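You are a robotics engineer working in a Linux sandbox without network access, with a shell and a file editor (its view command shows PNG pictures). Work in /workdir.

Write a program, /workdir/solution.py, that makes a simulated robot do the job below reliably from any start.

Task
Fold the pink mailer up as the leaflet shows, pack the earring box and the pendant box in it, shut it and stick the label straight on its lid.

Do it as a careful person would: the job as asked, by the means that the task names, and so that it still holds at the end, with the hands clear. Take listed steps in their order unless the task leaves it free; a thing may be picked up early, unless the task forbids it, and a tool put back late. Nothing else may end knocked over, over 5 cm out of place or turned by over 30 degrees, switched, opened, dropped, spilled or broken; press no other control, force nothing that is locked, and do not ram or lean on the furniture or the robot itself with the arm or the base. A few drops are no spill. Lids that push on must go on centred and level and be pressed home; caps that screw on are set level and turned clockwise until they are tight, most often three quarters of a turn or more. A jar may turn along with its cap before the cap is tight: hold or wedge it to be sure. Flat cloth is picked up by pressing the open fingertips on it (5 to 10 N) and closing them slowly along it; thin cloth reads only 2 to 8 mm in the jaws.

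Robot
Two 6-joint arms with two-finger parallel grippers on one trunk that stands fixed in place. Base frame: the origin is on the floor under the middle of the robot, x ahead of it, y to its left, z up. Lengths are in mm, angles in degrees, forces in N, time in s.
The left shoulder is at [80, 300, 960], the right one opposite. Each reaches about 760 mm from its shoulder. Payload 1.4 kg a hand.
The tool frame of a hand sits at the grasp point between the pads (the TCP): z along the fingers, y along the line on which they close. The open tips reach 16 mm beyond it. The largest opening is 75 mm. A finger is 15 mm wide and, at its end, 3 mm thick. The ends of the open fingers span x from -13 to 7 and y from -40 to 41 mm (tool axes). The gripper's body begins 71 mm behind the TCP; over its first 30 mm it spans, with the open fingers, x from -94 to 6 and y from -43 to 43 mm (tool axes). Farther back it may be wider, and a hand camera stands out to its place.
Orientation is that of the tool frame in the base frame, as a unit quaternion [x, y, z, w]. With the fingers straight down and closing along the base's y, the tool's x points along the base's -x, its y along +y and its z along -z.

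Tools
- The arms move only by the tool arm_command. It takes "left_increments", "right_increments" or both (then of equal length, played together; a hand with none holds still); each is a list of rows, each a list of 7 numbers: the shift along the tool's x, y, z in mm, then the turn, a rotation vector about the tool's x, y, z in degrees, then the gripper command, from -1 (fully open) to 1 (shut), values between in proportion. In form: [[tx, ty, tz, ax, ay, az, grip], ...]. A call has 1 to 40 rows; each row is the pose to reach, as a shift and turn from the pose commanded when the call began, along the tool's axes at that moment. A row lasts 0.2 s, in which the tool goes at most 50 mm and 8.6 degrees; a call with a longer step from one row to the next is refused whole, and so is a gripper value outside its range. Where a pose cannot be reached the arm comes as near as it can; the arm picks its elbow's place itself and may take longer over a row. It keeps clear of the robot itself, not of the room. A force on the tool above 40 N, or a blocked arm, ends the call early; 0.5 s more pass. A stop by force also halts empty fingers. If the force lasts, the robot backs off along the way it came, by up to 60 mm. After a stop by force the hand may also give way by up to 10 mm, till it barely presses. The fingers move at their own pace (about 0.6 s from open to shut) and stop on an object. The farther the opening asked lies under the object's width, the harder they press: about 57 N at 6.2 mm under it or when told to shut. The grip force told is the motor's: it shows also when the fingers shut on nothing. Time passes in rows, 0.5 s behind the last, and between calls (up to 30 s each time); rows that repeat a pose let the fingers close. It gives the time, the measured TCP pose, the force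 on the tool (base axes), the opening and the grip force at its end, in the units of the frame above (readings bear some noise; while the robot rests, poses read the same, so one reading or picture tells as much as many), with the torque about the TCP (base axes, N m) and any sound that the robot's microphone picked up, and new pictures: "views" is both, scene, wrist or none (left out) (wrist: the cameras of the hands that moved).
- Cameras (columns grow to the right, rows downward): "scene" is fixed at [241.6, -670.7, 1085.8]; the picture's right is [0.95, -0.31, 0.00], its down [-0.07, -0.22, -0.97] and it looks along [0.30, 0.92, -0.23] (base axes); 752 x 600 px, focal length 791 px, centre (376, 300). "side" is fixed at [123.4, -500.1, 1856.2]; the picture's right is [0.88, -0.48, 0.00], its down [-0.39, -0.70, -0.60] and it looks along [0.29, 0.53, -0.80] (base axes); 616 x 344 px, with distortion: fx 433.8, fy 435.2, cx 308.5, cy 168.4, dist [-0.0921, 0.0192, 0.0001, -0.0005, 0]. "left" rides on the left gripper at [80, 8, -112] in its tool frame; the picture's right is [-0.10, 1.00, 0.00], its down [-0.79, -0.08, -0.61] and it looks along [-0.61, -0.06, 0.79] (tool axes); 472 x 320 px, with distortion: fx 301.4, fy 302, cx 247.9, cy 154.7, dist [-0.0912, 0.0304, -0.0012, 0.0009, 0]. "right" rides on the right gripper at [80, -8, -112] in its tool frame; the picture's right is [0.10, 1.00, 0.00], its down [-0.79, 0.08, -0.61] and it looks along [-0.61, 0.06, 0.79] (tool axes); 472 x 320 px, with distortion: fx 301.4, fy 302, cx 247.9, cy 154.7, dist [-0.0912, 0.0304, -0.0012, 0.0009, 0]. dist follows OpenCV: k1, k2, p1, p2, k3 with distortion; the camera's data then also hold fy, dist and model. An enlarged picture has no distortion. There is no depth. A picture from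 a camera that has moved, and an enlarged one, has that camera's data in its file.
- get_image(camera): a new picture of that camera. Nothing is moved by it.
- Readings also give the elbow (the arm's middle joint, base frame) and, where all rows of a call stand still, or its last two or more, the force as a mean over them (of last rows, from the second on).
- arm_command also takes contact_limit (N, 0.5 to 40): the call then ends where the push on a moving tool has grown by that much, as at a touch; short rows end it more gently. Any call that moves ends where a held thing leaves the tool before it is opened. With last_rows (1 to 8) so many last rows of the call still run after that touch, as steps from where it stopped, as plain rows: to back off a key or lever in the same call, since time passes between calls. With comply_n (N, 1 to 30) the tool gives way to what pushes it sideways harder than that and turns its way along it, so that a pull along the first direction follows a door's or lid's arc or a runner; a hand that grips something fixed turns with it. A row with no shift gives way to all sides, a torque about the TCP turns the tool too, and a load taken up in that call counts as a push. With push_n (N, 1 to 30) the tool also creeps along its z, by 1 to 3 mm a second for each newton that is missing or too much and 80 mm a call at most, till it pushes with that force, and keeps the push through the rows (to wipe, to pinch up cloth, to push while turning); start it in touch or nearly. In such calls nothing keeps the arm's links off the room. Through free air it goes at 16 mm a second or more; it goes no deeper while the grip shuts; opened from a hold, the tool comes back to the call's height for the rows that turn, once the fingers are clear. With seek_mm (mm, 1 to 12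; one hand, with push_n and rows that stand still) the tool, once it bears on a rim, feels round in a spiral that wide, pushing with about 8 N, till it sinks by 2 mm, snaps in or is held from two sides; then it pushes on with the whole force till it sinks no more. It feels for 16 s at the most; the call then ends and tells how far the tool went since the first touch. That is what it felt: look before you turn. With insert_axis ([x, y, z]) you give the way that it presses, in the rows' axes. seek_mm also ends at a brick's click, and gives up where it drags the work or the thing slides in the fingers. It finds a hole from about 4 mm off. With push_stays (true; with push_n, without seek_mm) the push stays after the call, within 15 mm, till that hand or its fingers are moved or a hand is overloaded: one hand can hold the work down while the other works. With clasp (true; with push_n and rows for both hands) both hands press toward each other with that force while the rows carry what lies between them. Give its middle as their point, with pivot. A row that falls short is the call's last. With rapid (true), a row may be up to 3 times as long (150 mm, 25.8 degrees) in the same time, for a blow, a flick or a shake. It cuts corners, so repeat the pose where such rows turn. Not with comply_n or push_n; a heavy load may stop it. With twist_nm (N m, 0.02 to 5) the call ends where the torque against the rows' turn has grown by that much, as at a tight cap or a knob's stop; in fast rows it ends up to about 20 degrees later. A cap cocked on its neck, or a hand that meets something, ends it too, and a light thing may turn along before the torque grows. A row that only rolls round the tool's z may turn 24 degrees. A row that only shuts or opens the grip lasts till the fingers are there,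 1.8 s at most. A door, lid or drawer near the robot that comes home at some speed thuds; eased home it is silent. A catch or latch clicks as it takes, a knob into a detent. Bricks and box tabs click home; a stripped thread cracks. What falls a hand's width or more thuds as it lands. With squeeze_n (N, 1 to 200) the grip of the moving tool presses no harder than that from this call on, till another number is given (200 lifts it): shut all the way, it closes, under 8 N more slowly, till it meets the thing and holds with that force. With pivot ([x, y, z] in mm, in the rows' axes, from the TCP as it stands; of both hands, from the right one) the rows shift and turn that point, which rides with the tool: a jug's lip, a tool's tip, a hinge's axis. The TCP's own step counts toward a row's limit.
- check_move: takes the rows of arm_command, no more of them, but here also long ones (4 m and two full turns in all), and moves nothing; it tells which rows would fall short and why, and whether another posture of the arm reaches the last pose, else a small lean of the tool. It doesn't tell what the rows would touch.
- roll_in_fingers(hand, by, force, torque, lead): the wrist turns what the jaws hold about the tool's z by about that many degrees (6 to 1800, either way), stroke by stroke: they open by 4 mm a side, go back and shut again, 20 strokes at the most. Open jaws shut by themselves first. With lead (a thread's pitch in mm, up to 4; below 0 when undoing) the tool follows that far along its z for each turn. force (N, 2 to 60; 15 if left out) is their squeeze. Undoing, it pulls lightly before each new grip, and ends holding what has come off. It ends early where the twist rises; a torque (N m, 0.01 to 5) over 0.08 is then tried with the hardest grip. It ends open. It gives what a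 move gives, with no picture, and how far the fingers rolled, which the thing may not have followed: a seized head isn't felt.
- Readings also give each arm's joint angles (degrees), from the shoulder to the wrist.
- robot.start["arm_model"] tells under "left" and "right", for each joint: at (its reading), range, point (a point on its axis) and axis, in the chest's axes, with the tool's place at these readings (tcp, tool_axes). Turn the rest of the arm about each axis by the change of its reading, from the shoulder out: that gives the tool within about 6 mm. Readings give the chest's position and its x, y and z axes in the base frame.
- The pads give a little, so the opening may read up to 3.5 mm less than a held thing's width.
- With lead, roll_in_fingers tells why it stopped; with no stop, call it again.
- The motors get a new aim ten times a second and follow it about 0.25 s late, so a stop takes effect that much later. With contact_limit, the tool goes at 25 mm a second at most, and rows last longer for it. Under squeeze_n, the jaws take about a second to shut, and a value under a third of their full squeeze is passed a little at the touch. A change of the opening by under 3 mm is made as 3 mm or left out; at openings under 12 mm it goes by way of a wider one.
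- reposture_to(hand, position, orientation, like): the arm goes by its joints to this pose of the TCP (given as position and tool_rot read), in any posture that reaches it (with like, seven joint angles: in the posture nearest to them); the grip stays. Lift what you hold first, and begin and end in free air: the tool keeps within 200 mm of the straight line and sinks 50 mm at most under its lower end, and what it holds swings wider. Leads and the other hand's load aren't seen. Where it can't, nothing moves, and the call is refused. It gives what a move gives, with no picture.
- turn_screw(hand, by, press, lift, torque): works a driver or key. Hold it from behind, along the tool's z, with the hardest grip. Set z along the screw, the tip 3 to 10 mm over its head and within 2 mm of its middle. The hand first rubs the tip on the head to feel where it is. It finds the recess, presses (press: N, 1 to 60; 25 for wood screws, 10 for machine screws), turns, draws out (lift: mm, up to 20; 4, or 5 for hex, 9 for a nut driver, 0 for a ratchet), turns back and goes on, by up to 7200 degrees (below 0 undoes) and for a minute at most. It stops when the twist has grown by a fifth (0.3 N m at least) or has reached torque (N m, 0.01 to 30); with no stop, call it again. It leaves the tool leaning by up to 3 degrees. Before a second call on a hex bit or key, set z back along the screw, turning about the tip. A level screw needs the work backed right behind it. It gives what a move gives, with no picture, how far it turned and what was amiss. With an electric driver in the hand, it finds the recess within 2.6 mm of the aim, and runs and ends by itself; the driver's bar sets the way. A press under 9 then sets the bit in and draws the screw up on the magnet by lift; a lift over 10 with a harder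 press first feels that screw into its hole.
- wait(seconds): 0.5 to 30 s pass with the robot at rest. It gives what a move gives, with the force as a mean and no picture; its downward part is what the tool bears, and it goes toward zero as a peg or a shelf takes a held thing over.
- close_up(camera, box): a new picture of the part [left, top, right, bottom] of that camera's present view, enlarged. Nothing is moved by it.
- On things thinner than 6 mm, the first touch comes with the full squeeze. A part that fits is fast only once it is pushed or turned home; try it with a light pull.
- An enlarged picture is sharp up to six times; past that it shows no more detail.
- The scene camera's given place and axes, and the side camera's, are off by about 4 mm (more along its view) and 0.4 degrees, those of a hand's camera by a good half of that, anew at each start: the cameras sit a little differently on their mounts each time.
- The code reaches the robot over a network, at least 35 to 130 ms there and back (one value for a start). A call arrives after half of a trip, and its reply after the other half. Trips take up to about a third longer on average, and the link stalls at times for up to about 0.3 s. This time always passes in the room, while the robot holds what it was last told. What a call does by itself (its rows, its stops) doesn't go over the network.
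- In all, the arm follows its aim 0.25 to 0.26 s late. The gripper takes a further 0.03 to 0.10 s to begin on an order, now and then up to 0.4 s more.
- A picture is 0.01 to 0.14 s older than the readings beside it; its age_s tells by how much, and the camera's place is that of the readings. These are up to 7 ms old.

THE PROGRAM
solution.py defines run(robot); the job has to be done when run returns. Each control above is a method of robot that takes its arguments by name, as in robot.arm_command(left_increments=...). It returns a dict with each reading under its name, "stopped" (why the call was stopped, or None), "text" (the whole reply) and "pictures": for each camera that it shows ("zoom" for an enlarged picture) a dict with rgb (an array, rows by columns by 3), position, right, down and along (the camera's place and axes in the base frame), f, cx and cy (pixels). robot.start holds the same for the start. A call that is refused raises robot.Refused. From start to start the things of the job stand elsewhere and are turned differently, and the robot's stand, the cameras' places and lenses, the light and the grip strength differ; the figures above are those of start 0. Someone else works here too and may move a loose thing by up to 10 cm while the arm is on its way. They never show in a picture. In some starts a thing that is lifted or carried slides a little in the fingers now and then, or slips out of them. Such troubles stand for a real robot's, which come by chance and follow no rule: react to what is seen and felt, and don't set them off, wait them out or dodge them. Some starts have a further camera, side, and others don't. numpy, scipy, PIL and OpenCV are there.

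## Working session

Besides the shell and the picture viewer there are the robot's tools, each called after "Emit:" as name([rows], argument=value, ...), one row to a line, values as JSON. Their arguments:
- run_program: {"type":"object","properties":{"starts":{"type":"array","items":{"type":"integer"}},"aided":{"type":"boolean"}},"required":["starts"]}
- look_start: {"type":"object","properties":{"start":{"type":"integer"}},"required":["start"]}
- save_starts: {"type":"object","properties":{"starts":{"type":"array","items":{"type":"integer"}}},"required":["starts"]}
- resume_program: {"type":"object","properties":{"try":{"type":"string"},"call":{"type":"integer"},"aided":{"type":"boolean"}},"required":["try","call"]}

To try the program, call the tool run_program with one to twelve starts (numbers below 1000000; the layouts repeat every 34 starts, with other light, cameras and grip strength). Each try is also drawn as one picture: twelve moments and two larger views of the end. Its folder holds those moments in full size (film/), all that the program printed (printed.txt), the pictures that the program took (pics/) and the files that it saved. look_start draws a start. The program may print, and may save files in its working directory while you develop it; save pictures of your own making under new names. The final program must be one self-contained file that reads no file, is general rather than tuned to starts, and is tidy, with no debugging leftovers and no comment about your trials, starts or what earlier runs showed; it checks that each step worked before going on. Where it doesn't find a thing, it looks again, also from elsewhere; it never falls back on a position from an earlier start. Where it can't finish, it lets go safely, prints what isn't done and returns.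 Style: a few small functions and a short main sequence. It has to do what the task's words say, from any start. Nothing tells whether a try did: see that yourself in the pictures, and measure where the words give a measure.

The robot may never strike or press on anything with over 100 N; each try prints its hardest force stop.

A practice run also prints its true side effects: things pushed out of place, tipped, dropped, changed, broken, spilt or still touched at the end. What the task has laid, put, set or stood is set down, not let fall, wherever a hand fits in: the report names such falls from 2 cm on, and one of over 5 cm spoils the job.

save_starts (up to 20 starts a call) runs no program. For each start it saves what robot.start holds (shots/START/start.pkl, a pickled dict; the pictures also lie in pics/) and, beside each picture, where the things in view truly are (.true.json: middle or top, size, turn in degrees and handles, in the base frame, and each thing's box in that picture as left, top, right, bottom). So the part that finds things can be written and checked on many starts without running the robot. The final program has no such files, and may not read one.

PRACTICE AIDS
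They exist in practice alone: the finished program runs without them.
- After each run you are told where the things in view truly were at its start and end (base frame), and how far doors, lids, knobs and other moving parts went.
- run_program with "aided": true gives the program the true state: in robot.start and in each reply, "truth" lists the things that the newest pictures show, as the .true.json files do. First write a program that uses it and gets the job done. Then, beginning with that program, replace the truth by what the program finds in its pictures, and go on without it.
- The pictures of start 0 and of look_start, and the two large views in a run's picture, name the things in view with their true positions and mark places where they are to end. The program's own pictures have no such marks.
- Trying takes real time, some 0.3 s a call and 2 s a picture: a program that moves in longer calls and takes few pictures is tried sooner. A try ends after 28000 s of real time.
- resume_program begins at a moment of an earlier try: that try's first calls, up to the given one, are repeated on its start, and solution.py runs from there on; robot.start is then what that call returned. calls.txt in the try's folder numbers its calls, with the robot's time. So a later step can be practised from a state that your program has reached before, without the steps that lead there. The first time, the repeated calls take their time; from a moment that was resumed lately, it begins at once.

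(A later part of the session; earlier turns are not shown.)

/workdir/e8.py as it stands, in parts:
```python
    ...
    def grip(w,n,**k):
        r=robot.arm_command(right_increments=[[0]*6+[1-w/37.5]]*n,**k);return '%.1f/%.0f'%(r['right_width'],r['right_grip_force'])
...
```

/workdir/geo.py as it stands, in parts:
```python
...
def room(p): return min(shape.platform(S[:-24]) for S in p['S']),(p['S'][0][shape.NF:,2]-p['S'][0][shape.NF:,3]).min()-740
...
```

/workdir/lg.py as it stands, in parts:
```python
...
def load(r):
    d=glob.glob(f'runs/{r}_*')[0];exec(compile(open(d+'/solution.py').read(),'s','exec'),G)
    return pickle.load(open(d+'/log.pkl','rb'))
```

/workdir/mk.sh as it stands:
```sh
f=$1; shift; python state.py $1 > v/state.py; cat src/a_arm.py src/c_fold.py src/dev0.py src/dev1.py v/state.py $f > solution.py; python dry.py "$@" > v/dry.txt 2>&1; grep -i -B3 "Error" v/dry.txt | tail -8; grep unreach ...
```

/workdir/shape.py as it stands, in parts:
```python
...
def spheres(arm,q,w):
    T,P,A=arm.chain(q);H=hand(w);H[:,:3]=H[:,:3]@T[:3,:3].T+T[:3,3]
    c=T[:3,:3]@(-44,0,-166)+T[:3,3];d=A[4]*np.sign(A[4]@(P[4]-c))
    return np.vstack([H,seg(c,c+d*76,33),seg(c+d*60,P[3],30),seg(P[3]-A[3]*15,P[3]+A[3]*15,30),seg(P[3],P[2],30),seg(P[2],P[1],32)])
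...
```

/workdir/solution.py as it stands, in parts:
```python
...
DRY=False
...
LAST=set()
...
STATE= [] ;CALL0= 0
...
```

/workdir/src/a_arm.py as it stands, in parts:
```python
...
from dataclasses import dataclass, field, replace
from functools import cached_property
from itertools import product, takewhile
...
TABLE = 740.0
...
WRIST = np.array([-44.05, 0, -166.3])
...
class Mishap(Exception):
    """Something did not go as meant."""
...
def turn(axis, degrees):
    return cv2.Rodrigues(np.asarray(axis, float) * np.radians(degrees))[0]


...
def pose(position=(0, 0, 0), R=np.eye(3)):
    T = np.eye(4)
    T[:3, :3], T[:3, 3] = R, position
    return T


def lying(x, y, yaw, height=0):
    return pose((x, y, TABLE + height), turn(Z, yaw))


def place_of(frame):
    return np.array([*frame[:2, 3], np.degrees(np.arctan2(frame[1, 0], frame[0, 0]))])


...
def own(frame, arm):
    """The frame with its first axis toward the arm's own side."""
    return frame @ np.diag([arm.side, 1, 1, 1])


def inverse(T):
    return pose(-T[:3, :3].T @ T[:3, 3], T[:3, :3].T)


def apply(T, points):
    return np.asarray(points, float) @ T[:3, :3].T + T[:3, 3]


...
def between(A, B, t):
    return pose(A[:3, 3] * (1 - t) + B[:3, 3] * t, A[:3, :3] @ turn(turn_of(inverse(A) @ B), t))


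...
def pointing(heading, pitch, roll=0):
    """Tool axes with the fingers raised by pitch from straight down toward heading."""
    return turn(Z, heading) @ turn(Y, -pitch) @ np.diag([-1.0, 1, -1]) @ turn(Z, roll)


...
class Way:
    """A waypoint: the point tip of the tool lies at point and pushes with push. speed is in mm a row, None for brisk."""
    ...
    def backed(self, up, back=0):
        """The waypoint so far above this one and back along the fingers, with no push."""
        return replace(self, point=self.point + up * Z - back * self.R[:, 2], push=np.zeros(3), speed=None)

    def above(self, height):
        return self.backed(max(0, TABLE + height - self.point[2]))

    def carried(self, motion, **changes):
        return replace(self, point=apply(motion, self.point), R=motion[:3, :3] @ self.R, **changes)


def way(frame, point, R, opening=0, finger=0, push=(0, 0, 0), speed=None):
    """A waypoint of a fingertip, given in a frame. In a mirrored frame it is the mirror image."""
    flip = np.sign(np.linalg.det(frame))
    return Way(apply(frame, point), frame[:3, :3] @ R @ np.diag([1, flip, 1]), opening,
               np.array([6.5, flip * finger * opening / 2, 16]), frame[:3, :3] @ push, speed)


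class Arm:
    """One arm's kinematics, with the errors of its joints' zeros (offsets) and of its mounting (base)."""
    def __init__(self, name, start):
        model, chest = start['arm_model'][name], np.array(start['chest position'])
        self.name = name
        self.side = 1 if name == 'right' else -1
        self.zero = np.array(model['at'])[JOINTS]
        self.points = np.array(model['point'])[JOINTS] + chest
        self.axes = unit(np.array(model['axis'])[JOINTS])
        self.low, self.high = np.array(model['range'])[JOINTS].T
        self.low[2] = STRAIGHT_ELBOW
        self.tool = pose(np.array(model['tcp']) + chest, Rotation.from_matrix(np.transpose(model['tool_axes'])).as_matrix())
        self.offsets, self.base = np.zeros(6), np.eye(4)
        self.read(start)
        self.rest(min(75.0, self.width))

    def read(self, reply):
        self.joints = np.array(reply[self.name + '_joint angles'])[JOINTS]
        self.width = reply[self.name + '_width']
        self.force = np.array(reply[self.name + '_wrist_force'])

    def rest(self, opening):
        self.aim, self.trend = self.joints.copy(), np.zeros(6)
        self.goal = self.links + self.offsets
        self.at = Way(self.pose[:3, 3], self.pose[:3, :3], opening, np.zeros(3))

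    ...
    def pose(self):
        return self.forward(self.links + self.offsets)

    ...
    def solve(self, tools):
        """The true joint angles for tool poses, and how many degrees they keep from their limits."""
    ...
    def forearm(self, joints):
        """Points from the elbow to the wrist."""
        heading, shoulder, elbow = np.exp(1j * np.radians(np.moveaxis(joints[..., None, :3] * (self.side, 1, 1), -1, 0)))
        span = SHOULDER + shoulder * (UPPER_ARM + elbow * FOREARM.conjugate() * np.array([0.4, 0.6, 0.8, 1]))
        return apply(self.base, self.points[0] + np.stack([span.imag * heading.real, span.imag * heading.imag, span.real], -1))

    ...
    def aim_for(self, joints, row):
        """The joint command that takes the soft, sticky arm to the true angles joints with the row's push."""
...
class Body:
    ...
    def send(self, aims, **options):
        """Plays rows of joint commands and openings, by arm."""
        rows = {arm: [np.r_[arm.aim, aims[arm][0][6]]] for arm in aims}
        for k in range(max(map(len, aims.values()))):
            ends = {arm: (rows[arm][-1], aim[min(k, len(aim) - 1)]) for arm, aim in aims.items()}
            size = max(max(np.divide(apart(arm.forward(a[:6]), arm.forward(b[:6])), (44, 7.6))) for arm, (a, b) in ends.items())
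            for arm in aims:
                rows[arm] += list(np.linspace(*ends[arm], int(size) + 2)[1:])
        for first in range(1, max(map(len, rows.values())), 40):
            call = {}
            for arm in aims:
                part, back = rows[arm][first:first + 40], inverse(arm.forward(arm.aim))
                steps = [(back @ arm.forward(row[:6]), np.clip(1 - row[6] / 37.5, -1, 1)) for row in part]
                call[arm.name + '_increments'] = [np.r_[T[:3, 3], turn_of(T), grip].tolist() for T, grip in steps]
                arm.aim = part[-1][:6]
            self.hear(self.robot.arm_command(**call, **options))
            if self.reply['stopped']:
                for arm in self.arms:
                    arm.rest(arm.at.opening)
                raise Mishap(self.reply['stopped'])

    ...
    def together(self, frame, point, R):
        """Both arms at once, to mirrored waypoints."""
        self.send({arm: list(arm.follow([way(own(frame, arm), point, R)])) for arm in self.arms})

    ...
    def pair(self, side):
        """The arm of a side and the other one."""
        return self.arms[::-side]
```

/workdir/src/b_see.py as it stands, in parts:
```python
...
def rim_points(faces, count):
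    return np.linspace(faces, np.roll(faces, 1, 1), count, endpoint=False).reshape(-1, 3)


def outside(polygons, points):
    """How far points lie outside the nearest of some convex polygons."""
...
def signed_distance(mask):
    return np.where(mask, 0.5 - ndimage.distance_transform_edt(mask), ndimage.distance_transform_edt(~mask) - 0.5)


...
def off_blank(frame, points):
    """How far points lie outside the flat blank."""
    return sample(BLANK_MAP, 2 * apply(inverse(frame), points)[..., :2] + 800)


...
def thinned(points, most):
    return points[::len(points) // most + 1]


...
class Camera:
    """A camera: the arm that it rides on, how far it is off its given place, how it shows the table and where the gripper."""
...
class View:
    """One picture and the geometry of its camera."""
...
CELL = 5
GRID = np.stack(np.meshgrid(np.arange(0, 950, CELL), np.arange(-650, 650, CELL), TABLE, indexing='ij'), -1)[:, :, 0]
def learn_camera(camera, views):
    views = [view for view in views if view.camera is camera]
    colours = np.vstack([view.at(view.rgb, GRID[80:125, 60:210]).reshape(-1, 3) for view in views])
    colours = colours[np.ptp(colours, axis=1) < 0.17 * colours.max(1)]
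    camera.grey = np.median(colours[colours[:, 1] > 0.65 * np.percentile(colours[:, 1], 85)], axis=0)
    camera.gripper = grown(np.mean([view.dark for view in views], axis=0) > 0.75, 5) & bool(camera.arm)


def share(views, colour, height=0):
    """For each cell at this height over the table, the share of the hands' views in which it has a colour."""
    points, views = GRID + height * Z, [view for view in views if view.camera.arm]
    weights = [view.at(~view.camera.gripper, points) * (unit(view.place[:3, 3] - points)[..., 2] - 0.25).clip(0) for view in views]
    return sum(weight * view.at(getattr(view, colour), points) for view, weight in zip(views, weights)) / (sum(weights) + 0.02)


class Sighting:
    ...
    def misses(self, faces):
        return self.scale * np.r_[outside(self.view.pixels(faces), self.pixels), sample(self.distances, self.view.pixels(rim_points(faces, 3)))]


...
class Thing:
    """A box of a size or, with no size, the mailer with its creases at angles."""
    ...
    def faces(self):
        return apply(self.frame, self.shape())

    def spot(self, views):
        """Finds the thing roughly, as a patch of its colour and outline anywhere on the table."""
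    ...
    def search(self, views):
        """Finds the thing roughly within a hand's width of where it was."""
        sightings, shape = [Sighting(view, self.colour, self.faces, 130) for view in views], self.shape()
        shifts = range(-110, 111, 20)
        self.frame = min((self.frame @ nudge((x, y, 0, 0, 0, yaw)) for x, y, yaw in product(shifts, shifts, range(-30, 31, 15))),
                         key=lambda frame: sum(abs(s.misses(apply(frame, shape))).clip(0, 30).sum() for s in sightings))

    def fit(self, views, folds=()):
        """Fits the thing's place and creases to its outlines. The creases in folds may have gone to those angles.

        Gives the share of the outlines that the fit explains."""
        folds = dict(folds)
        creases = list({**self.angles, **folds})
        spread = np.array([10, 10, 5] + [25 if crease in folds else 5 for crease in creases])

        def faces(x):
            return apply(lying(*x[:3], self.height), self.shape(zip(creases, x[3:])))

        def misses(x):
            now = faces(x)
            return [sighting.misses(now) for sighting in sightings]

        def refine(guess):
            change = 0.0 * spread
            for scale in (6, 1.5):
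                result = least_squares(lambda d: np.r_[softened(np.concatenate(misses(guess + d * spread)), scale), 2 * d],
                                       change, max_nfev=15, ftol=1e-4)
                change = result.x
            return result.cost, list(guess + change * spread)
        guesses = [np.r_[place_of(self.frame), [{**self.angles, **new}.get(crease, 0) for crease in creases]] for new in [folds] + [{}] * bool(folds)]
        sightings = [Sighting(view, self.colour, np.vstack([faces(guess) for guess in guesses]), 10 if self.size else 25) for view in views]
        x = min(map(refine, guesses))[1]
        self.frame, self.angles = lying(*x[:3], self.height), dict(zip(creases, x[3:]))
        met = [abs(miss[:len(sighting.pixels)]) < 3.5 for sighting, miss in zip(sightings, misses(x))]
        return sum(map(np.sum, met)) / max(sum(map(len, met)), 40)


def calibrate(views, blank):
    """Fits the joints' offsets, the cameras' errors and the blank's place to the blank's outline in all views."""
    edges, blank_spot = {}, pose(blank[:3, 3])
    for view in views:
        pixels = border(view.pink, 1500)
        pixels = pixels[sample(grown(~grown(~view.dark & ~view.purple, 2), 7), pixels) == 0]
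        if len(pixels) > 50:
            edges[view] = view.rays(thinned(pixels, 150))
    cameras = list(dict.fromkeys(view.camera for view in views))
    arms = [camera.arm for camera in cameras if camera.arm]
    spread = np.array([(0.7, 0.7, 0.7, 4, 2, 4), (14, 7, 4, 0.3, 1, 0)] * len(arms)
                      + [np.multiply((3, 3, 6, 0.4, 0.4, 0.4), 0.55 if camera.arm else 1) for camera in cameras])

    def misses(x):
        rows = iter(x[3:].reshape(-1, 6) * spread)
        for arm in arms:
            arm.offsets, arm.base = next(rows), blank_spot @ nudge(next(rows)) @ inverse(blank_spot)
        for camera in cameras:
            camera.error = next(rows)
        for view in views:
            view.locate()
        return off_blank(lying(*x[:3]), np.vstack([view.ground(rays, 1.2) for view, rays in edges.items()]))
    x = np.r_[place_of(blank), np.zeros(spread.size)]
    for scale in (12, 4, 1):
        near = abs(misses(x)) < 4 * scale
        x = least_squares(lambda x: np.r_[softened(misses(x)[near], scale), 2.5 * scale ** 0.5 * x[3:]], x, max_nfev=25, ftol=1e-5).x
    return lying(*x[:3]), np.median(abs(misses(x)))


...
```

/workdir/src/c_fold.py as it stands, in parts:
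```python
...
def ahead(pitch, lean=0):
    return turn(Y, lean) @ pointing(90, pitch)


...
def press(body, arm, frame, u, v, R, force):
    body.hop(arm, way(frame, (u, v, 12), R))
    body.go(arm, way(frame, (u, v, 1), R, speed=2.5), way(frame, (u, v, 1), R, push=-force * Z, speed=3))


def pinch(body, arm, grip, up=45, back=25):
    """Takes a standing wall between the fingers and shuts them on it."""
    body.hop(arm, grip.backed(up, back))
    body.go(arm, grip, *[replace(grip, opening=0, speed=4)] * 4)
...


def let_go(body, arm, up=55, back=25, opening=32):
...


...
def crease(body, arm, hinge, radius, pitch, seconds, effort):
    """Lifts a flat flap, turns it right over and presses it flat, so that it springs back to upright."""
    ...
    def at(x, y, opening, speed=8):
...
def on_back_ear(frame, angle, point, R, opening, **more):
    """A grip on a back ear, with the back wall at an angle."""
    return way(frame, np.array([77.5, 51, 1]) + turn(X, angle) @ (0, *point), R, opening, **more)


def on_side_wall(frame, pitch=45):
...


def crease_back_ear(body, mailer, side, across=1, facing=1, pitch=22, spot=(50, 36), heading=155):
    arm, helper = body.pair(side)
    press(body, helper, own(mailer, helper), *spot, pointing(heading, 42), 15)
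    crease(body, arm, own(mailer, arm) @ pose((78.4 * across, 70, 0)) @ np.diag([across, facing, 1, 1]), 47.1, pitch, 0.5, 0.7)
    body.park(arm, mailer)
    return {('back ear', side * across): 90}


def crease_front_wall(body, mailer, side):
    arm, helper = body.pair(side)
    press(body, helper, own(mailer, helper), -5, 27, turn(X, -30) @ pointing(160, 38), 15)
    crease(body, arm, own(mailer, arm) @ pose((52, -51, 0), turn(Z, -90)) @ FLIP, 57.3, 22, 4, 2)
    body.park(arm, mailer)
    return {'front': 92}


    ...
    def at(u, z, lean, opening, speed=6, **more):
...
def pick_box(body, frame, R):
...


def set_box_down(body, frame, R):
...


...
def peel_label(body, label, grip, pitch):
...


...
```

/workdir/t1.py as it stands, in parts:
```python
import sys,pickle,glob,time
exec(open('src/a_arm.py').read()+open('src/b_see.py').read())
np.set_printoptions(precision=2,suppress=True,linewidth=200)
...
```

```bash
cd /workdir && python - <<'E'
s=open('src/c_fold.py').read()
a=s.index("def crease_back_ear");b=s.index("def crease_front_wall")
s=s[:a]+'''def crease_back_ear(body, mailer, side, across=1, facing=1, pitch=22, heading=25):
    arm, helper = body.pair(side)
    frame = own(mailer, arm) @ np.diag([across, 1, 1, 1])
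    press(body, helper, frame, -50, 36, pointing(heading, 42), 15)
    crease(body, arm, frame @ pose((78.4, 70, 0)) @ np.diag([1, facing, 1, 1]), 47.1, pitch, 0.5, 0.7)
    body.park(arm, mailer)
    return {('back ear', side * across): 90}


'''+s[b:]
open('src/c_fold.py','w').write(s)
s=open('src/a_arm.py').read()
s=s.replace('''        self.read(start)
        self.rest(min(75.0, self.width))
''','''        self.read(start)
        self.aim, self.trend = self.joints, np.zeros(6)
        self.start_afresh(min(75.0, self.width))
''').replace('''    def rest(self, opening):
        self.aim, self.trend = self.joints.copy(), np.zeros(6)
''','''    def start_afresh(self, opening):
''').replace('''                    arm.rest(arm.at.opening)
''','''                    arm.aim, arm.trend = arm.joints, np.zeros(6)
                    arm.start_afresh(arm.at.opening)
''').replace("        self.force = np.array(reply[self.name + '_wrist_force'])\n","")
open('src/a_arm.py','w').write(s)
s=open('src/b_see.py').read()
s=s.replace('''        self.frame, self.angles = lying(*x[:3], self.height), dict(zip(creases, x[3:]))
        met = [abs(miss[:len(sighting.pixels)]) < 3.5 for sighting, miss in zip(sightings, misses(x))]
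        return sum(map(np.sum, met)) / max(sum(map(len, met)), 40)
''','''        found = sum(len(sighting.pixels) for sighting in sightings) > 100 + 3 * np.sum(abs(np.concatenate(misses(x))) > 4.5)
        note(f'fit {self.name[:4]} {sum(len(sighting.pixels) for sighting in sightings)} {np.sum(abs(np.concatenate(misses(x))) > 4.5)}')
        if found:
            self.frame, self.angles = lying(*x[:3], self.height), dict(zip(creases, x[3:]))
        return found

    def follow(self, views, folds=()):
        if self.fit(views, folds):
            return True
        self.search(views)
        return self.fit(views, folds)
''').replace('''The creases in folds may have gone to those angles.

        Gives the share of the outlines that the fit explains."""''','''The creases in folds may have gone to those angles."""''').replace("Fits the thing's place and creases to its outlines.","Fits place and creases to the outlines, if it can.")
s=s.replace("    return lying(*x[:3]), np.median(abs(misses(x)))","    note(f'calibrated {np.mean(abs(misses(x)[first]) < 2.5):.2f}')\n    return lying(*x[:3]), np.mean(abs(misses(x)[first]) < 2.5)").replace("    for scale in (12, 4, 1):\n        near","    first = abs(misses(x)) < 60\n    for scale in (12, 4, 1):\n        near")
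s=s.replace('''outline in all views."""''','''outline in all views.

    Gives that place and the share of the outline that it explains."""''')
open('src/b_see.py','w').write(s)
E
cat > src/d_plan.py <<'E'


ORIGIN = lying(0, 0, 0)
FINGER_BALLS = [(x, side * y, z, r, side) for side in (1, -1) for x, y, z, r in ((1, 0, 11, 5), (-4, 3, -22, 10), (-30, 3, -25, 10))]
HAND_BALLS = np.array(FINGER_BALLS + [(x, y, -72, 27, 0) for x in (-20, -72) for y in (20, -20)]
                      + [(88, 0, -122, 16, 0), (45, 0, -124, 10, 0), (-44, 0, -125, 32, 0), (*WRIST, 33, 0)])
RADII = np.r_[HAND_BALLS[:, 3], 32, 32, 32, 38]


class Rehearsal(Body):
    """Stands in for the body, and notes where an action takes each hand and which waypoints fall together."""

    def __init__(self, body, action, *arguments):
        self.left, self.right = self.arms = [copy(arm) for arm in body.arms]
        self.ways, self.busy, self.meetings = {arm: [] for arm in self.arms}, set(), []
        self.result = action(self, *arguments)

    def go(self, arm, *ways, **options):
        self.busy.add(arm)
        for arm.at in ways:
            self.ways[arm].append(arm.at)
            if len(self.busy) == 2:
                self.meetings.append([len(noted) - 1 for noted in self.ways.values()])

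    def hop(self, arm, end, height=110):
        self.go(arm, end.above(height), end)

    def park(self, arm, mailer):
        self.busy.discard(arm)

    def wait(self, *arguments):
        pass

    feel = wait
    note = wait


def shortfall(room, wanted):
    return (1 - room / wanted).clip(0) ** 2


def motions(places):
    """The motions that take a thing from the origin to places (x, y, yaw)."""
    return np.array([lying(*place, -TABLE) for place in places])


def opened(mask, shape):
    return cv2.morphologyEx(np.uint8(mask), cv2.MORPH_OPEN, np.ones(shape)) > 0


def look_up(grid, points):
    cells = np.rint((points - GRID[0, 0])[..., :grid.ndim] / CELL).astype(int)
    return grid[tuple(np.moveaxis(cells.clip(0, np.subtract(grid.shape, 1)), -1, 0))]


class Room:
    """The table's front edge and how high the things on the table stand."""

    def __init__(self, views, mailer, boxes, label):
        rough, x = share(views, 'plain') < 0.45, GRID[:, :1, 0]
        self.edge = x[(rough[:, 40:-40].mean(1, keepdims=True) > 0.7) & (x < mailer.frame[0, 3])].max(initial=0) - CELL
        rough &= (off_blank(mailer.frame, GRID) > 12) & (x > self.edge + 15)
        for thing, margin in [(box, 18) for box in boxes] + [(label, 35)]:
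            rough &= outside(thing.faces[:1], GRID) > margin
        behind_boards = np.maximum.accumulate(opened(ndimage.maximum_filter1d(rough, 5, 0, origin=2), (1, 25)), 0).cumsum(0)
        self.heights = np.max([18 * rough, 90 * opened(rough, (10, 10)), (2.2 * CELL * behind_boards).clip(0, 220),
                               66 * (outside(label.faces, GRID) < 10), 125 * (GRID[..., 0] < 168)], 0)
        self.furnish(boxes)

    def furnish(self, boxes):
        """Reckons the distance to the nearest obstacle, along the table and through the air."""
        heights = np.max([self.heights] + [22 * (outside(box.faces[:1], GRID) < 4) for box in boxes], 0)
        self.ground = CELL * signed_distance((heights > 0) & (GRID[..., 0] > self.edge) | (GRID[..., 0] < self.edge - 50)) + 4
        solid = np.arange(0, 280, CELL) < np.maximum(heights, GRID[..., 0] < self.edge)[..., None]
        self.air = CELL * np.float32(signed_distance(solid)) + 4

    def crowding(self, thing, moves):
        """How much a thing would crowd its neighbours or the table's edge after each motion; from 1 on it touches."""
        shape = thing.shape()
        points = rim_points(shape, 12) * (1, 1, 0)
        points = points[np.unique(points // 12, axis=0, return_index=True)[1]]
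        points = points[outside(shape[:1] if thing.size else shape, points * 1.03) > 0]
        rim, floor = ((moves[:, :3, :3] @ p.T + moves[:, :3, 3:]).swapaxes(1, 2) for p in (points, shape[0]))
        return shortfall(look_up(self.ground, rim).min(1), 12) + shortfall(floor[..., 0].min(1) - self.edge, 20)

    def strain(self, rehearsal, moves):
        """How near an action comes, after each motion, to joint limits, obstacles and the other arm; from 1 on it fails."""
        strain, bulks, fingers = np.zeros(len(moves)), [], len(FINGER_BALLS)
        for arm, ways in rehearsal.ways.items():
            if ways:
                joints, margin = arm.solve(moves[:, None] @ np.array([w.tool for w in ways]))
                hands = np.array([apply(w.tool, HAND_BALLS[:, :3] + np.outer(HAND_BALLS[:, 4], Y) * w.opening / 2) for w in ways])
                balls = np.concatenate([hands @ moves[:, None, :3, :3].swapaxes(2, 3) + moves[:, None, None, :3, 3], arm.forearm(joints)], 2)
                strain += shortfall(margin.min(1) - 1, 7) + shortfall((look_up(self.air, balls) - RADII).min((1, 2)), 14)
                WHY.append((arm.name[0], margin.min(1), (look_up(self.air, balls) - RADII).min((1, 2))))
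                bulks.append(balls[:, :, fingers:])
        if rehearsal.meetings:
            a, b = (bulk[:, index] for bulk, index in zip(bulks, np.transpose(rehearsal.meetings)))
            squares = (a * a).sum(-1)[..., None] + (b * b).sum(-1)[..., None, :] - 2 * a @ b.swapaxes(2, 3)
            strain += shortfall((np.sqrt(squares.min(1)) - RADII[fingers:] - RADII[fingers:, None]).min((1, 2)), 30)
            WHY.append(('a', (np.sqrt(squares.min(1)) - RADII[fingers:] - RADII[fingers:, None]).min((1, 2))))
        return strain


def handles(mailer):
    """The ways to grip the mailer at the origin, as side of the hand and waypoint: by a side wall or else by a back ear."""
    def standing(name):
        return [(side, ORIGIN @ np.diag([side, 1, 1, 1])) for side in (1, -1) if mailer.angles.get((name, side), 0) > 60]
    return ([(side, on_side_wall(frame)) for side, frame in standing('lining')]
            or [(side, on_back_ear(frame, 0, (22 + facing * (pitch - 20) / 3, 10), pointing(90 * facing, pitch), 46))
                for (_, frame), side, facing, pitch in product(standing('back ear'), (1, -1), (1, -1), (20, 42))])


def take(body, side, grip):
    pinch(body, body.pair(side)[0], grip)


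class Routes:
    """The places to which the mailer can be slid over the table, with changes of grip."""

    def __init__(self, body, room, mailer):
        here, self.handles = place_of(mailer.frame), handles(mailer)
        askew = round(((90 - here[2]) % 360 - 180) / 5)
        cells = np.array(list(product(range(-16, 17), range(-24, 25), range(min(0, askew - 8), max(0, askew + 8) + 1))))
        places = here + cells * (15, 15, 5)
        near = (abs(places[:, :2] - (435, 30)) < np.maximum((150, 200), abs(here[:2] - (435, 30)) + 20)).all(1)
        crowding = room.crowding(mailer, motions(places[near]))
        free = crowding < max(0.8, room.crowding(mailer, motions([here]))[0] + 0.3)
        cells, places, crowding = cells[near][free], places[near][free], crowding[free]
        moves = motions(places)
        strains = np.array([room.strain(Rehearsal(body, take, *handle), moves) for handle in self.handles])
        self.handle, node = np.nonzero(strains < 0.8)
        cells, self.places, toll = cells[node], places[node], 1 + 20 * (strains + crowding)[self.handle, node]
        a, b = cKDTree(np.c_[cells, 1.25 * np.eye(len(strains))[self.handle]]).query_pairs(1.8, output_type='ndarray').T
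        lengths = np.linalg.norm(cells[a] - cells[b], axis=1) + 12 * (self.handle[a] != self.handle[b])
        graph = sparse.csr_matrix((lengths * (toll[a] + toll[b]) / 2, (a, b)), (len(node),) * 2)
        self.costs, self.previous, _ = dijkstra(graph, False, np.flatnonzero(~cells.any(1)), return_predecessors=True, min_only=True)
        self.costs += 2 * abs(cells[:, 2] - askew) + abs(self.places[:, 1]) / 12
        order = np.argsort(self.costs)
        goals = order[np.unique(node[order], return_index=True)[1]]
        self.goals = thinned(goals[np.isfinite(self.costs[goals]) & (abs(cells[goals, 2] - askew) <= 8)], 1200)

    def first_leg(self, goal):
        """The grip with which the route to a goal begins, and the places that it goes through in that grip."""
        route = [goal]
        while self.previous[route[0]] >= 0:
            route.insert(0, self.previous[route[0]])
        handle = self.handle[route[0]]
        return self.handles[handle], self.places[list(takewhile(lambda node: self.handle[node] == handle, route))]
E
cat > src/e_job.py <<'E'


WIDE_VIEWS = [((380, 270, 250), (75, 0, 0)), ((330, 400, 260), (80, 8, 0)), ((130, 400, 260), (100, 10, 0)), ((150, 240, 220), (100, -8, 0))]
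NEAR_VIEWS = [((100, -100, 110), (130, 5, 70)), ((140, -140, 130), (120, 45, 85)), ((60, -260, 180), (145, 35, 80)),
              ((130, -120, 160), (75, -5, -25)), ((150, -50, 120), (170, 5, 20)), ((300, -170, 120), (190, 45, 70)),
              ((290, -10, 110), (170, 30, -15)), ((190, -50, 110), (110, 45, -70)), ((150, 40, 110), (140, 45, -75)),
              ((130, 30, 170), (135, 15, -85)), ((150, -130, 110), (100, 20, 0))]
ROOM_FRAME = lying(0, 0, -90)
SIDES = [(1,), (-1,)]
UNMOVED = np.eye(4)[None]
TRIES = 4


@dataclass(eq=False)
class Step:
    """An action on the mailer, the variants of its arguments and what has to be fetched for it."""
    name: str
    action: callable
    variants: list
    fetch: callable = None
    in_place: bool = False


class Job:
    def __init__(self, robot):
        self.body = Body(robot)
        self.cameras = [Camera(arm.name, arm) for arm in self.body.arms] + [Camera('scene')]
        self.mailer = Thing('pink mailer', 'pink')
        self.boxes = [Thing('pendant box', 'purple', (48, 75, 18)), Thing('earring box', 'black', (50, 50, 18))]
        self.label = Thing('label', 'white', (60, 80, 0), 62)

    def pictures(self, cameras):
        return [View(camera, self.body.robot.get_image(camera=camera.name)['pictures'][camera.name]) for camera in cameras]

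    def tour(self, frame=ROOM_FRAME, stops=WIDE_VIEWS):
        views = []
        for point, angles in stops:
            self.body.together(frame, point, pointing(*angles))
            views += self.pictures(self.cameras[:2] if views else self.cameras)
        return views

    def survey(self):
        """Finds the things and the free table, and measures the arms' errors against the flat blank."""
        views = self.tour()
        for camera in self.cameras:
            learn_camera(camera, views)
        self.mailer.spot(views)
        views += self.tour(lying(*np.clip(apply(self.mailer.frame, 50 * Y)[:2], (410, -50), (480, 50)), -90), NEAR_VIEWS)
        self.mailer.frame, explained = calibrate(views, self.mailer.frame)
        for arm in self.body.arms:
            arm.start_afresh(0)
        if explained < 0.75:
            raise Mishap('the views of the mailer do not agree')
        for thing in self.boxes + [self.label]:
            thing.spot(views)
            if not thing.fit([view for view in views if view.camera is self.cameras[thing is self.label]]):
                raise Mishap(f'the {thing.name} is not clear to see')
        self.label.frame = self.label.frame @ pose(R=turn(Z, 180 * (self.label.frame[0, 1] < 0)))
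        self.room = Room(views, self.mailer, self.boxes, self.label)

    def look(self, folds=()):
        """Parks the hands and finds the mailer and its creases anew."""
        for arm in self.body.arms:
            self.body.park(arm, self.mailer.frame)
        if not (self.mailer.follow(self.pictures(self.cameras), folds) or self.mailer.follow(self.tour(), folds)):
            raise Mishap('the mailer is not clear to see')
        compare(self)

    def look_at(self, thing, arm):
        """Finds a thing anew with a hand's camera, from nearby or else from all round."""
        place = thing.frame[:2, 3] - arm.points[0, :2]
        reach = np.clip(np.linalg.norm(place), 250, 480)
        frame = lying(*arm.points[0, :2], np.degrees(np.arctan2(place[1], place[0])))
        self.body.hop(arm, way(frame, (reach, 0, 70 + thing.height * 1.5), pointing(0, (reach - 250) / 11)))
        if not thing.follow(self.pictures([camera for camera in self.cameras if camera.arm is arm])):
            views = self.tour()
            thing.spot(views)
            raise Mishap(f'the {thing.name} was not where it had been')

    def easiest(self, action, variants):
        """The least strain of an action at a fixed place, and the first variant of its arguments that has about that."""
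        strains = np.array([self.room.strain(Rehearsal(self.body, action, *variant), UNMOVED)[0] for variant in variants])
        return strains.min(), variants[np.argmax(strains < strains.min() + 0.03)]

    def has(self, folds):
        return all(abs(self.mailer.angles.get(crease, 0) - angle) < 28 for crease, angle in folds.items())

    def open_variants(self, step):
        """The variants of a step that are still to do, each with its rehearsal."""
        rehearsals = [(variant, Rehearsal(self.body, step.action, ORIGIN, *variant)) for variant in step.variants]
        return [(variant, rehearsal) for variant, rehearsal in rehearsals if not (rehearsal.result and self.has(rehearsal.result))]

    def strain(self, steps, places):
        moves = motions(places)
        return self.room.crowding(self.mailer, moves) + sum(
            np.min([self.room.strain(rehearsal, moves) for _, rehearsal in self.open_variants(step)] or [0], 0) for step in steps)

    def make_room(self, steps):
        """Slides the mailer, if the first steps are awkward where it lies, to where as many as possible are easy."""
        due = steps[:1] + list(takewhile(lambda step: step.in_place, steps[1:]))
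        for _ in range(5):
            here = self.strain(due, [place_of(self.mailer.frame)])[0]
            if here < 0.2:
                return
            routes = Routes(self.body, self.room, self.mailer)
            strains = self.strain(due, routes.places[routes.goals]) if len(routes.goals) else np.array([here])
            note(f'room here {here:.2f} best {strains.min():.2f} of {len(strains)}')
            if strains.min() > here - 0.15:
                return
            goals = routes.goals[strains < strains.min() + 0.05]
            for step in steps[len(due):]:
                easy = self.strain([step], routes.places[goals]) < 0.1
                if not easy.any():
                    break
                goals = goals[easy]
            self.slide(*routes.first_leg(goals[routes.costs[goals].argmin()]))

    def slide(self, handle, places):
        (arm, other), moves = self.body.pair(handle[0]), motions(places)
        note(f'slide {arm.name} {places[0].round()} {places[-1].round()}')
        self.body.hop(other, way(own(ROOM_FRAME, other), (430, 300, 200), pointing(90, 15)))
        pinch(self.body, arm, handle[1].carried(moves[0]))
        for part in np.array_split(moves, len(moves) // 4 + 1):
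            self.body.go(arm, *(handle[1].backed(1.5).carried(move, opening=0, speed=10) for move in part))
            self.mailer.frame = part[-1] @ ORIGIN
            self.body.feel(arm, 0.5, 9)
        let_go(self.body, arm)
        self.body.park(arm, self.mailer.frame)
        self.look()

    def do(self, steps):
        step = steps[0]
        if handles(self.mailer) and not step.in_place:
            self.make_room(steps)
        variants = [(self.mailer.frame, *variant) for variant, _ in self.open_variants(step)]
        strain, arguments = self.easiest(step.action, variants)
        note(f'{step.name} {strain:.2f} {[a for a in arguments if np.ndim(a) == 0]}')
        if strain > 1.5:
            raise Mishap('there is no room for it')
        if step.fetch:
            step.fetch(arguments[-1])
        folds = step.action(self.body, *arguments) or {}
        self.look(folds)
        if not self.has(folds):
            raise Mishap('the card did not stay folded')

    def best_grasp(self, box, axes):
        self.room.furnish([other for other in self.boxes if other is not box])
        turns = range(0, 360, 90 if box.size[0] == box.size[1] else 180)
        return self.easiest(pick_box, [(box.frame @ pose(R=turn(Z, yaw + skew)), R) for R, skew in axes for yaw in turns])

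    def put_aside(self, box, R):
        """Sets a box down where it is clear of the blank and can be taken with the axes R, unless it lies so already."""
        def unfitness(places):
            moves = motions(places)
            clear = np.min([off_blank(blank, moves[:, :3, 3]) for blank in blanks], 0) - max(box.size) / 2
            return self.room.strain(Rehearsal(self.body, pick_box, ORIGIN, R), moves) + self.room.crowding(box, moves) + shortfall(clear, 90)
        middle, work = pose(50 * Y), lying(max(400, self.room.edge + 130), 20, -90)
        blanks = [between(self.mailer.frame @ middle, work @ middle, t) @ inverse(middle) for t in np.linspace(0, 1, 5)]
        here = unfitness([place_of(self.best_grasp(box, [(R, 0)])[1][0])])[0]
        if here < 0.3:
            return
        self.look_at(box, self.body.left)
        strain, (source, held) = self.best_grasp(box, [(ahead(pitch, lean), skew) for lean, skew, pitch in sorted(
            product((0, 10, -10, 20, -20), (0, 14, -14, 26, -26), (20, 35, 48)), key=lambda v: abs(v[0]) + abs(v[1]) ** 2 / 24 + v[2] / 9)])
        places = np.array(list(product(range(int(self.room.edge) + 40, 640, 20), range(140, 520, 20), range(-150, -20, 20))))
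        costs = unfitness(places) + self.room.strain(Rehearsal(self.body, pick_box, ORIGIN, held), motions(places))
        costs += np.linalg.norm(places[:, :2] - source[:2, 3], axis=1) / 2000 + abs(places[:, 2] - place_of(source)[2]) / 3000
        note(f'aside {box.name} here {here:.2f} grasp {strain:.2f} best {costs.min():.2f} {places[costs.argmin()]}')
        if costs.min() < here:
            pick_box(self.body, source, held)
            box.frame = lying(*places[costs.argmin()])
            set_box_down(self.body, box.frame, held)

    def fetch_box(self, box, R):
        self.look_at(box, self.body.left)
        if self.best_grasp(box, [(R, 0)])[0] > 0.8:
            self.put_aside(box, R)
            self.look_at(box, self.body.left)
        pick_box(self.body, *self.best_grasp(box, [(R, 0)])[1])

    def peeling(self, grip):
        return self.easiest(peel_label, [(self.label.frame, grip, pitch) for pitch in (60, 66, 52, 45, 36)])

    def fetch_label(self, grip):
        peel_label(self.body, *self.peeling(grip)[1])

    def label_grips(self):
        grips = [pointing(90 + heading, 90, roll) for heading in (0, -15, 15, -30, 30) for roll in (-90, 90)]
        strains = np.array([self.peeling(grip)[0] for grip in grips])
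        return [(grip,) for grip, strain in zip(grips, strains) if strain < strains.min() + 0.15]

    def back_off(self):
        """Lets go of whatever the fingers hold and draws them out."""
        for arm in self.body.arms:
            let_go(self.body, arm, 30, 30, np.clip(arm.width + 12, 30, 75))

    def insist(self, name, action, *arguments):
        for attempt in range(TRIES):
            try:
                if attempt and action != self.survey:
                    self.back_off()
                    self.look()
                return action(*arguments)
            except Mishap as mishap:
                print(f'{name}: {mishap}')
        raise Mishap(name)


PACKING = [(pose((18, 3, 0)), ahead(33)), (pose((-40, 3, 0), turn(Z, -90)), ahead(20))]


def plan_steps(job):
    any_way = [(side, across, facing, pitch, heading) for pitch, heading, facing, across, side
               in product((22, 32, 42), (25, -20, 70, -65, 110, -110), (1, -1), (1, -1), (1, -1))]
    return [Step('crease a back ear', crease_back_ear, any_way),
            Step('stand the front wall up', crease_front_wall, SIDES),
            *[Step('fold a front ear in', fold_front_ear, SIDES)] * 2,
            Step('crease the other back ear', crease_back_ear, SIDES),
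            Step('stand the back wall up and roll a side wall', raise_back_wall, SIDES[::-1]),
            Step('roll the other side wall', roll_other_wall, SIDES),
            *[Step(f'pack the {box.name}', put_box_in, [place], partial(job.fetch_box, box)) for box, place in zip(job.boxes, PACKING)],
            *[Step('fold a lid wing', fold_wing, SIDES)] * 2,
            Step('fold the tuck flap', bend_tuck, SIDES[::-1]),
            Step('shut the lid', shut_lid, SIDES),
            Step('stick the label on', stick_label, job.label_grips(), job.fetch_label, in_place=True)]


def clear_table(job):
    for box, (_, R) in zip(job.boxes, PACKING):
        job.insist(f'put the {box.name} aside', job.put_aside, box, R)
    job.room.furnish(job.boxes)
    job.look()
E
sed -i 's/from functools import cached_property/from functools import cached_property, partial/' src/a_arm.py
cat > src/dev2.py <<'E'


import pickle,base64,zlib,time,sys
np.set_printoptions(precision=2,suppress=True,linewidth=200)
LOG=[];TRUTH={};WHY=[];JOB=[];CHECK={};GAUGE=[];LAST={};DRY=False;OUT=[]
class Spy:
    def __init__(s,r):
        s.r=r;s.start=r.start;s.Refused=r.Refused;s.n=CALL0;s.note('start',{},r.start)
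    def note(s,name,kw,r):
        for t in r.get('truth',[]): TRUTH[t['name'].replace('pink mailer ','')]=t
        LOG.append(dict(r,call=name,kw=kw,n=s.n,state=[[np.asarray(x).tolist() for x in(a.aim,a.trend,a.goal,a.offsets,a.at.point,a.at.R,a.at.opening,a.at.tip,a.at.push,a.base)] for j in JOB for a in j.body.arms]))
        for k in r:
            if 'out of reach' in k: note(f'SHORT {k[:5]} {r[k]}')
            if not k.startswith(('left_','right_','chest','time_s','text','stopped','pictures','truth','taken','arm_model','stops so','left hand out','right hand out','left joints','right joints')) and 'times;' not in k: note(f'!! {k} {r[k]}')
    def __getattr__(s,name):
        def f(**kw):
            r=getattr(s.r,name)(**kw);s.n+=1;s.note(name,kw,r);return r
        return f
SHORT={'front wall':('F','front'),'back wall':('B','back'),'lid':('Lid','lid'),'tuck flap':('Tk','tuck')}
for w,sd in(('left',-1),('right',1)):
    for a,b,c in(('front ear','FE','front ear'),('back ear','BE','back ear'),('outer wall','O','wall'),('wall top','T','rim'),('inner wall','I','lining'),('lid wing','W','wing')): SHORT[f'{w} {a}']=(w[0]+b,(c,sd))
def true_frame(n='pink mailer'):
    m=TRUTH[n];F=lying(*m['centre'][:2],m['yaw']);return GAUGE[0]@F if GAUGE else F
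def brief():
    now={s:f"{TRUTH[n]['now']:.0f}" for n,(s,_) in SHORT.items() if n in TRUTH and abs(TRUTH[n]['now']-float(LAST.get(s,0)))>2.5}
    if 'pink mailer' in TRUTH and GAUGE and (p:=place_of(true_frame())) is not None and abs(p-LAST.get('p',0)).max()>2.5: LAST['p']=p;now['M']='%.0f,%.0f,%.0f'%tuple(p)
    LAST.update(now);return ' '.join(k+v for k,v in now.items())
def note(text,frame=None,arm=None):
    OUT.append(f"{LOG[-1]['n']} {text} {'' if arm is None else apply(np.linalg.inv(frame),arm.fingertip).round(1)} {brief()}")
    if DRY: sys.stdout.write(OUT[-1]+'\n')
print=note
Body.note=lambda s,*a:DRY or note(*a)
def compare(job):
    if DRY: return
    if 'pink mailer' not in TRUTH: return note(f"at {place_of(job.mailer.frame).round()} "+' '.join(f"{s}{job.mailer.angles[c]:.0f}" for s,c in SHORT.values() if c in job.mailer.angles))
    e=place_of(inverse(true_frame())@job.mailer.frame)
    note(f"err {e.round(1)} "+' '.join(f"{s}~{job.mailer.angles.get(c,0):.0f}/{TRUTH[n]['now']:.0f}" for n,(s,c) in SHORT.items() if n in TRUTH and abs(job.mailer.angles.get(c,0)-TRUTH[n]['now'])>7))
def unreachable(arm,end,joints,miss):
    if 'unreach' not in OUT[-1]: note(f'unreachable {arm.name} {end.point.round()} {joints.round()} {miss:.0f}')
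def state(job):
    return dict(cams=[(c.error,c.grey,c.gripper) for c in job.cameras],things=[(t.frame,dict(t.angles)) for t in[job.mailer,job.label]+job.boxes],room=(job.room.edge,np.uint8(job.room.heights)),gauge=list(GAUGE))
def restore(job,s):
    for a,x in zip(job.body.arms,s['arms']):
        x=[np.array(v) for v in x];a.aim,a.trend,a.goal,a.offsets=x[:4];a.at=Way(x[4],x[5],float(x[6]),x[7],x[8]);a.base=x[9]
    for c,x in zip(job.cameras,s['cams']): c.error,c.grey,c.gripper=x
    for t,x in zip([job.mailer,job.label]+job.boxes,s['things']): t.frame,t.angles=x
    job.room=Room.__new__(Room);job.room.edge,job.room.heights=s['room'];job.room.furnish(job.boxes);GAUGE[:]=s['gauge']
def run(robot):
    robot=Spy(robot);job=Job(robot);JOB[:]=[job];k=-1;note('go')
    try:
        if STATE:
            s=pickle.loads(zlib.decompress(base64.b64decode(STATE)));restore(job,s);k=s['step']
        else:
            job.insist('survey',job.survey)
            if 'pink mailer' in TRUTH: GAUGE[:]=[job.mailer.frame@inverse(true_frame())]
        if k<0: CHECK[robot.n]=dict(state(job),step=-1);clear_table(job);k=0
        steps=plan_steps(job)
        for k in range(k,min(STOP,len(steps))):
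            CHECK[robot.n]=dict(state(job),step=k);WHY.clear();job.insist(steps[k].name,job.do,steps[k:])
        note('DONE')
    except Mishap as m: note(f'GAVE UP {m}')
    finally:
        if not DRY:
            pickle.dump(LOG,open('log.pkl','wb'));pickle.dump(CHECK,open('check.pkl','wb'));open('notes.txt','w').write('\n'.join(OUT)+'\n');sys.stdout.write(OUT[-1]+'\n')
E
cat > build.py <<'E'
import sys,pickle,glob,zlib,base64
def source(at=None,stop=99,extra=''):
    st='';call=0
    if at:
        d,call=at.split(':');call=int(call);d=glob.glob(f'runs/{d}*')[0] if '_' not in d else 'runs/'+d
        C=pickle.load(open(d+'/check.pkl','rb'));s=C[max(k for k in C if k<=call)];s['arms']=[l for l in pickle.load(open(d+'/log.pkl','rb')) if l['n']==call][0]['state']
        st=base64.b64encode(zlib.compress(pickle.dumps(s))).decode()
    return ''.join(open(f'src/{f}.py').read() for f in('a_arm','b_see','c_fold','d_plan','e_job','dev2'))+f'STATE={st!r};CALL0={call};STOP={stop}\n'+extra
if __name__=='__main__':
    a=dict(x.split('=',1) for x in sys.argv[1:]);s=source(a.get('at'),int(a.get('stop',99)),a.get('x','')+'\n'+(open(a['f']).read() if 'f' in a else ''));compile(s,'s','exec');open('solution.py','w').write(s)
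E
cat > dry2.py <<'E'
"""python dry2.py RUN_startN ... : survey from the run's pictures, then the whole job with an ideal world"""
import sys,pickle,time,traceback,types,numpy as np,cv2,build,shape
def dry(d,quiet=False,hook=None):
    mod=types.ModuleType('sol');sys.modules['sol']=mod;G=mod.__dict__;exec(compile(build.source(),'solution.py','exec'),G);G['DRY']=True;g=mod
    L=pickle.load(open(f'runs/{d}/log.pkl','rb'));L[0].pop('truth',0)
    class Fake:
        start=L[0];Refused=RuntimeError
        def __getattr__(s,n): return lambda **k:dict(L[0])
    it=iter(L[1:]);old=d.startswith('071')
    def tour(job,frame=None,stops=g.WIDE_VIEWS):
        V=[];n=2*(12 if old and frame is not None else len(stops))+1
        while len(V)<n:
            l=next(it)
            for a,st in zip(job.body.arms,l['state']):
                a.aim=np.array(st[0])
                if 'left_joint angles' in l: a.read(l)
            V+=[g.View(c,l['pictures'][c.name]) for c in job.cameras if c.name in l.get('pictures',{})]
        return V
    W={};aim_for=g.Arm.aim_for
    def hooked(a,q,row):
        r=aim_for(a,q,row);job=g.JOB[0];a.S=[shape.spheres(a,q,row.opening)];b=a.base;a.base=np.eye(4);a.S.append(shape.spheres(a,r[:6],row.opening));a.base=b
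        f=sys._getframe();names=[]
        while f:
            if f.f_code.co_filename=='solution.py' and f.f_code.co_name not in('run','go','follow','insist','do'): names.insert(0,f.f_code.co_name)
            f=f.f_back
        o=job.body.pair(a.side)[1];S=a.S[0];body=S[shape.NF:]
        key=(job.mailer.frame.tobytes(),str(job.mailer.angles))
        if W.get('key')!=key: W['key']=key;P=g.rim_points(job.mailer.faces,10);W['P']=P[P[:,2]>750]
        v=[shape.gap(a.S[i][shape.NF::2],o.S[i][::2]) if hasattr(o,'S') else 999 for i in(0,1)]+[(g.look_up(job.room.air,S[:-24,:3])-S[:-24,3]).min(),(body[:,2]-body[:,3]).min()-740,min((q-a.offsets-a.low).min(),(a.high-q+a.offsets).min())]
        B=S if names[-1]=='hop' else body
        v.append(shape.gap(B,np.c_[W['P'],0*W['P'][:,0]]) if len(W['P']) and not {'raise_back_wall','shut_lid','stick_label'}&set(names) and names[-1]!='slide' and names[0]!='look' else 999)
        k=a.name[0]+':'+'/'.join(names);W[k]=np.minimum(W.get(k,999),v);return r
    def send(b,aims,**k):
        for a in aims: a.aim=aims[a][-1][:6];a.joints=a.goal-a.offsets;a.width=a.at.opening
    def follow(t,views,folds=()): t.angles.update(folds);return True
    if not quiet: g.Arm.aim_for=hooked
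    g.Job.tour=tour;g.Job.pictures=lambda *a:[];g.Body.send=send;g.Body.hear=g.Body.feel=lambda *a:0;g.Thing.follow=follow
    note=g.note;g.note=lambda t,*a:t.startswith(('fit','spot','calib')) or ' 0.0' in t[-22:] and not t.startswith(('room','aside')) or note(t,*a)
    if hook: hook(g)
    t=time.time();g.run(Fake());print(d,'edge',g.JOB[0].room.edge,'%.0fs'%(time.time()-t))
    for k,v in W.items():
        bad=':' in k and [f'{n} {x:.0f}' for n,x,m in zip(('arms','armsCmd','obst','table','joint','card'),v,(18,12,5,12,1,6)) if x<m]
        if bad: print('TIGHT',k,*bad)
    return g
if __name__=='__main__':
    for d in sys.argv[1:]:
        if d!='-q': dry(d,'-q' in sys.argv)
E
time python dry2.py 071_start9 2>&1 | tail -60
```

```text
0 !! call start  
0 !! kw {}  
0 !! n 0  
0 !! state []  
0 go  
0 aside earring box here 0.51 grasp 0.00 best 0.05 [530 320 -90]  
0 crease a back ear 0.00 [1, 1, 1, 22, 25]  
1 !! call start  
1 !! kw {}  
1 !! n 0  
1 !! state []  
2 !! call start  
2 !! kw {}  
2 !! n 0  
2 !! state []  
3 !! call start  
3 !! kw {}  
3 !! n 0  
3 !! state []  
3 room here 0.65 best 0.00 of 1122  
3 slide right [397.  17. -75.] [397.  17. -85.]  
3 DONE  
071_start9 edge 290.0 20s
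TIGHT l:put_box_in/set_box_down card -11
TIGHT r:fetch_label/peel_label obst -9
real	0m20.597s
user	0m21.740s
sys	0m0.426s
```

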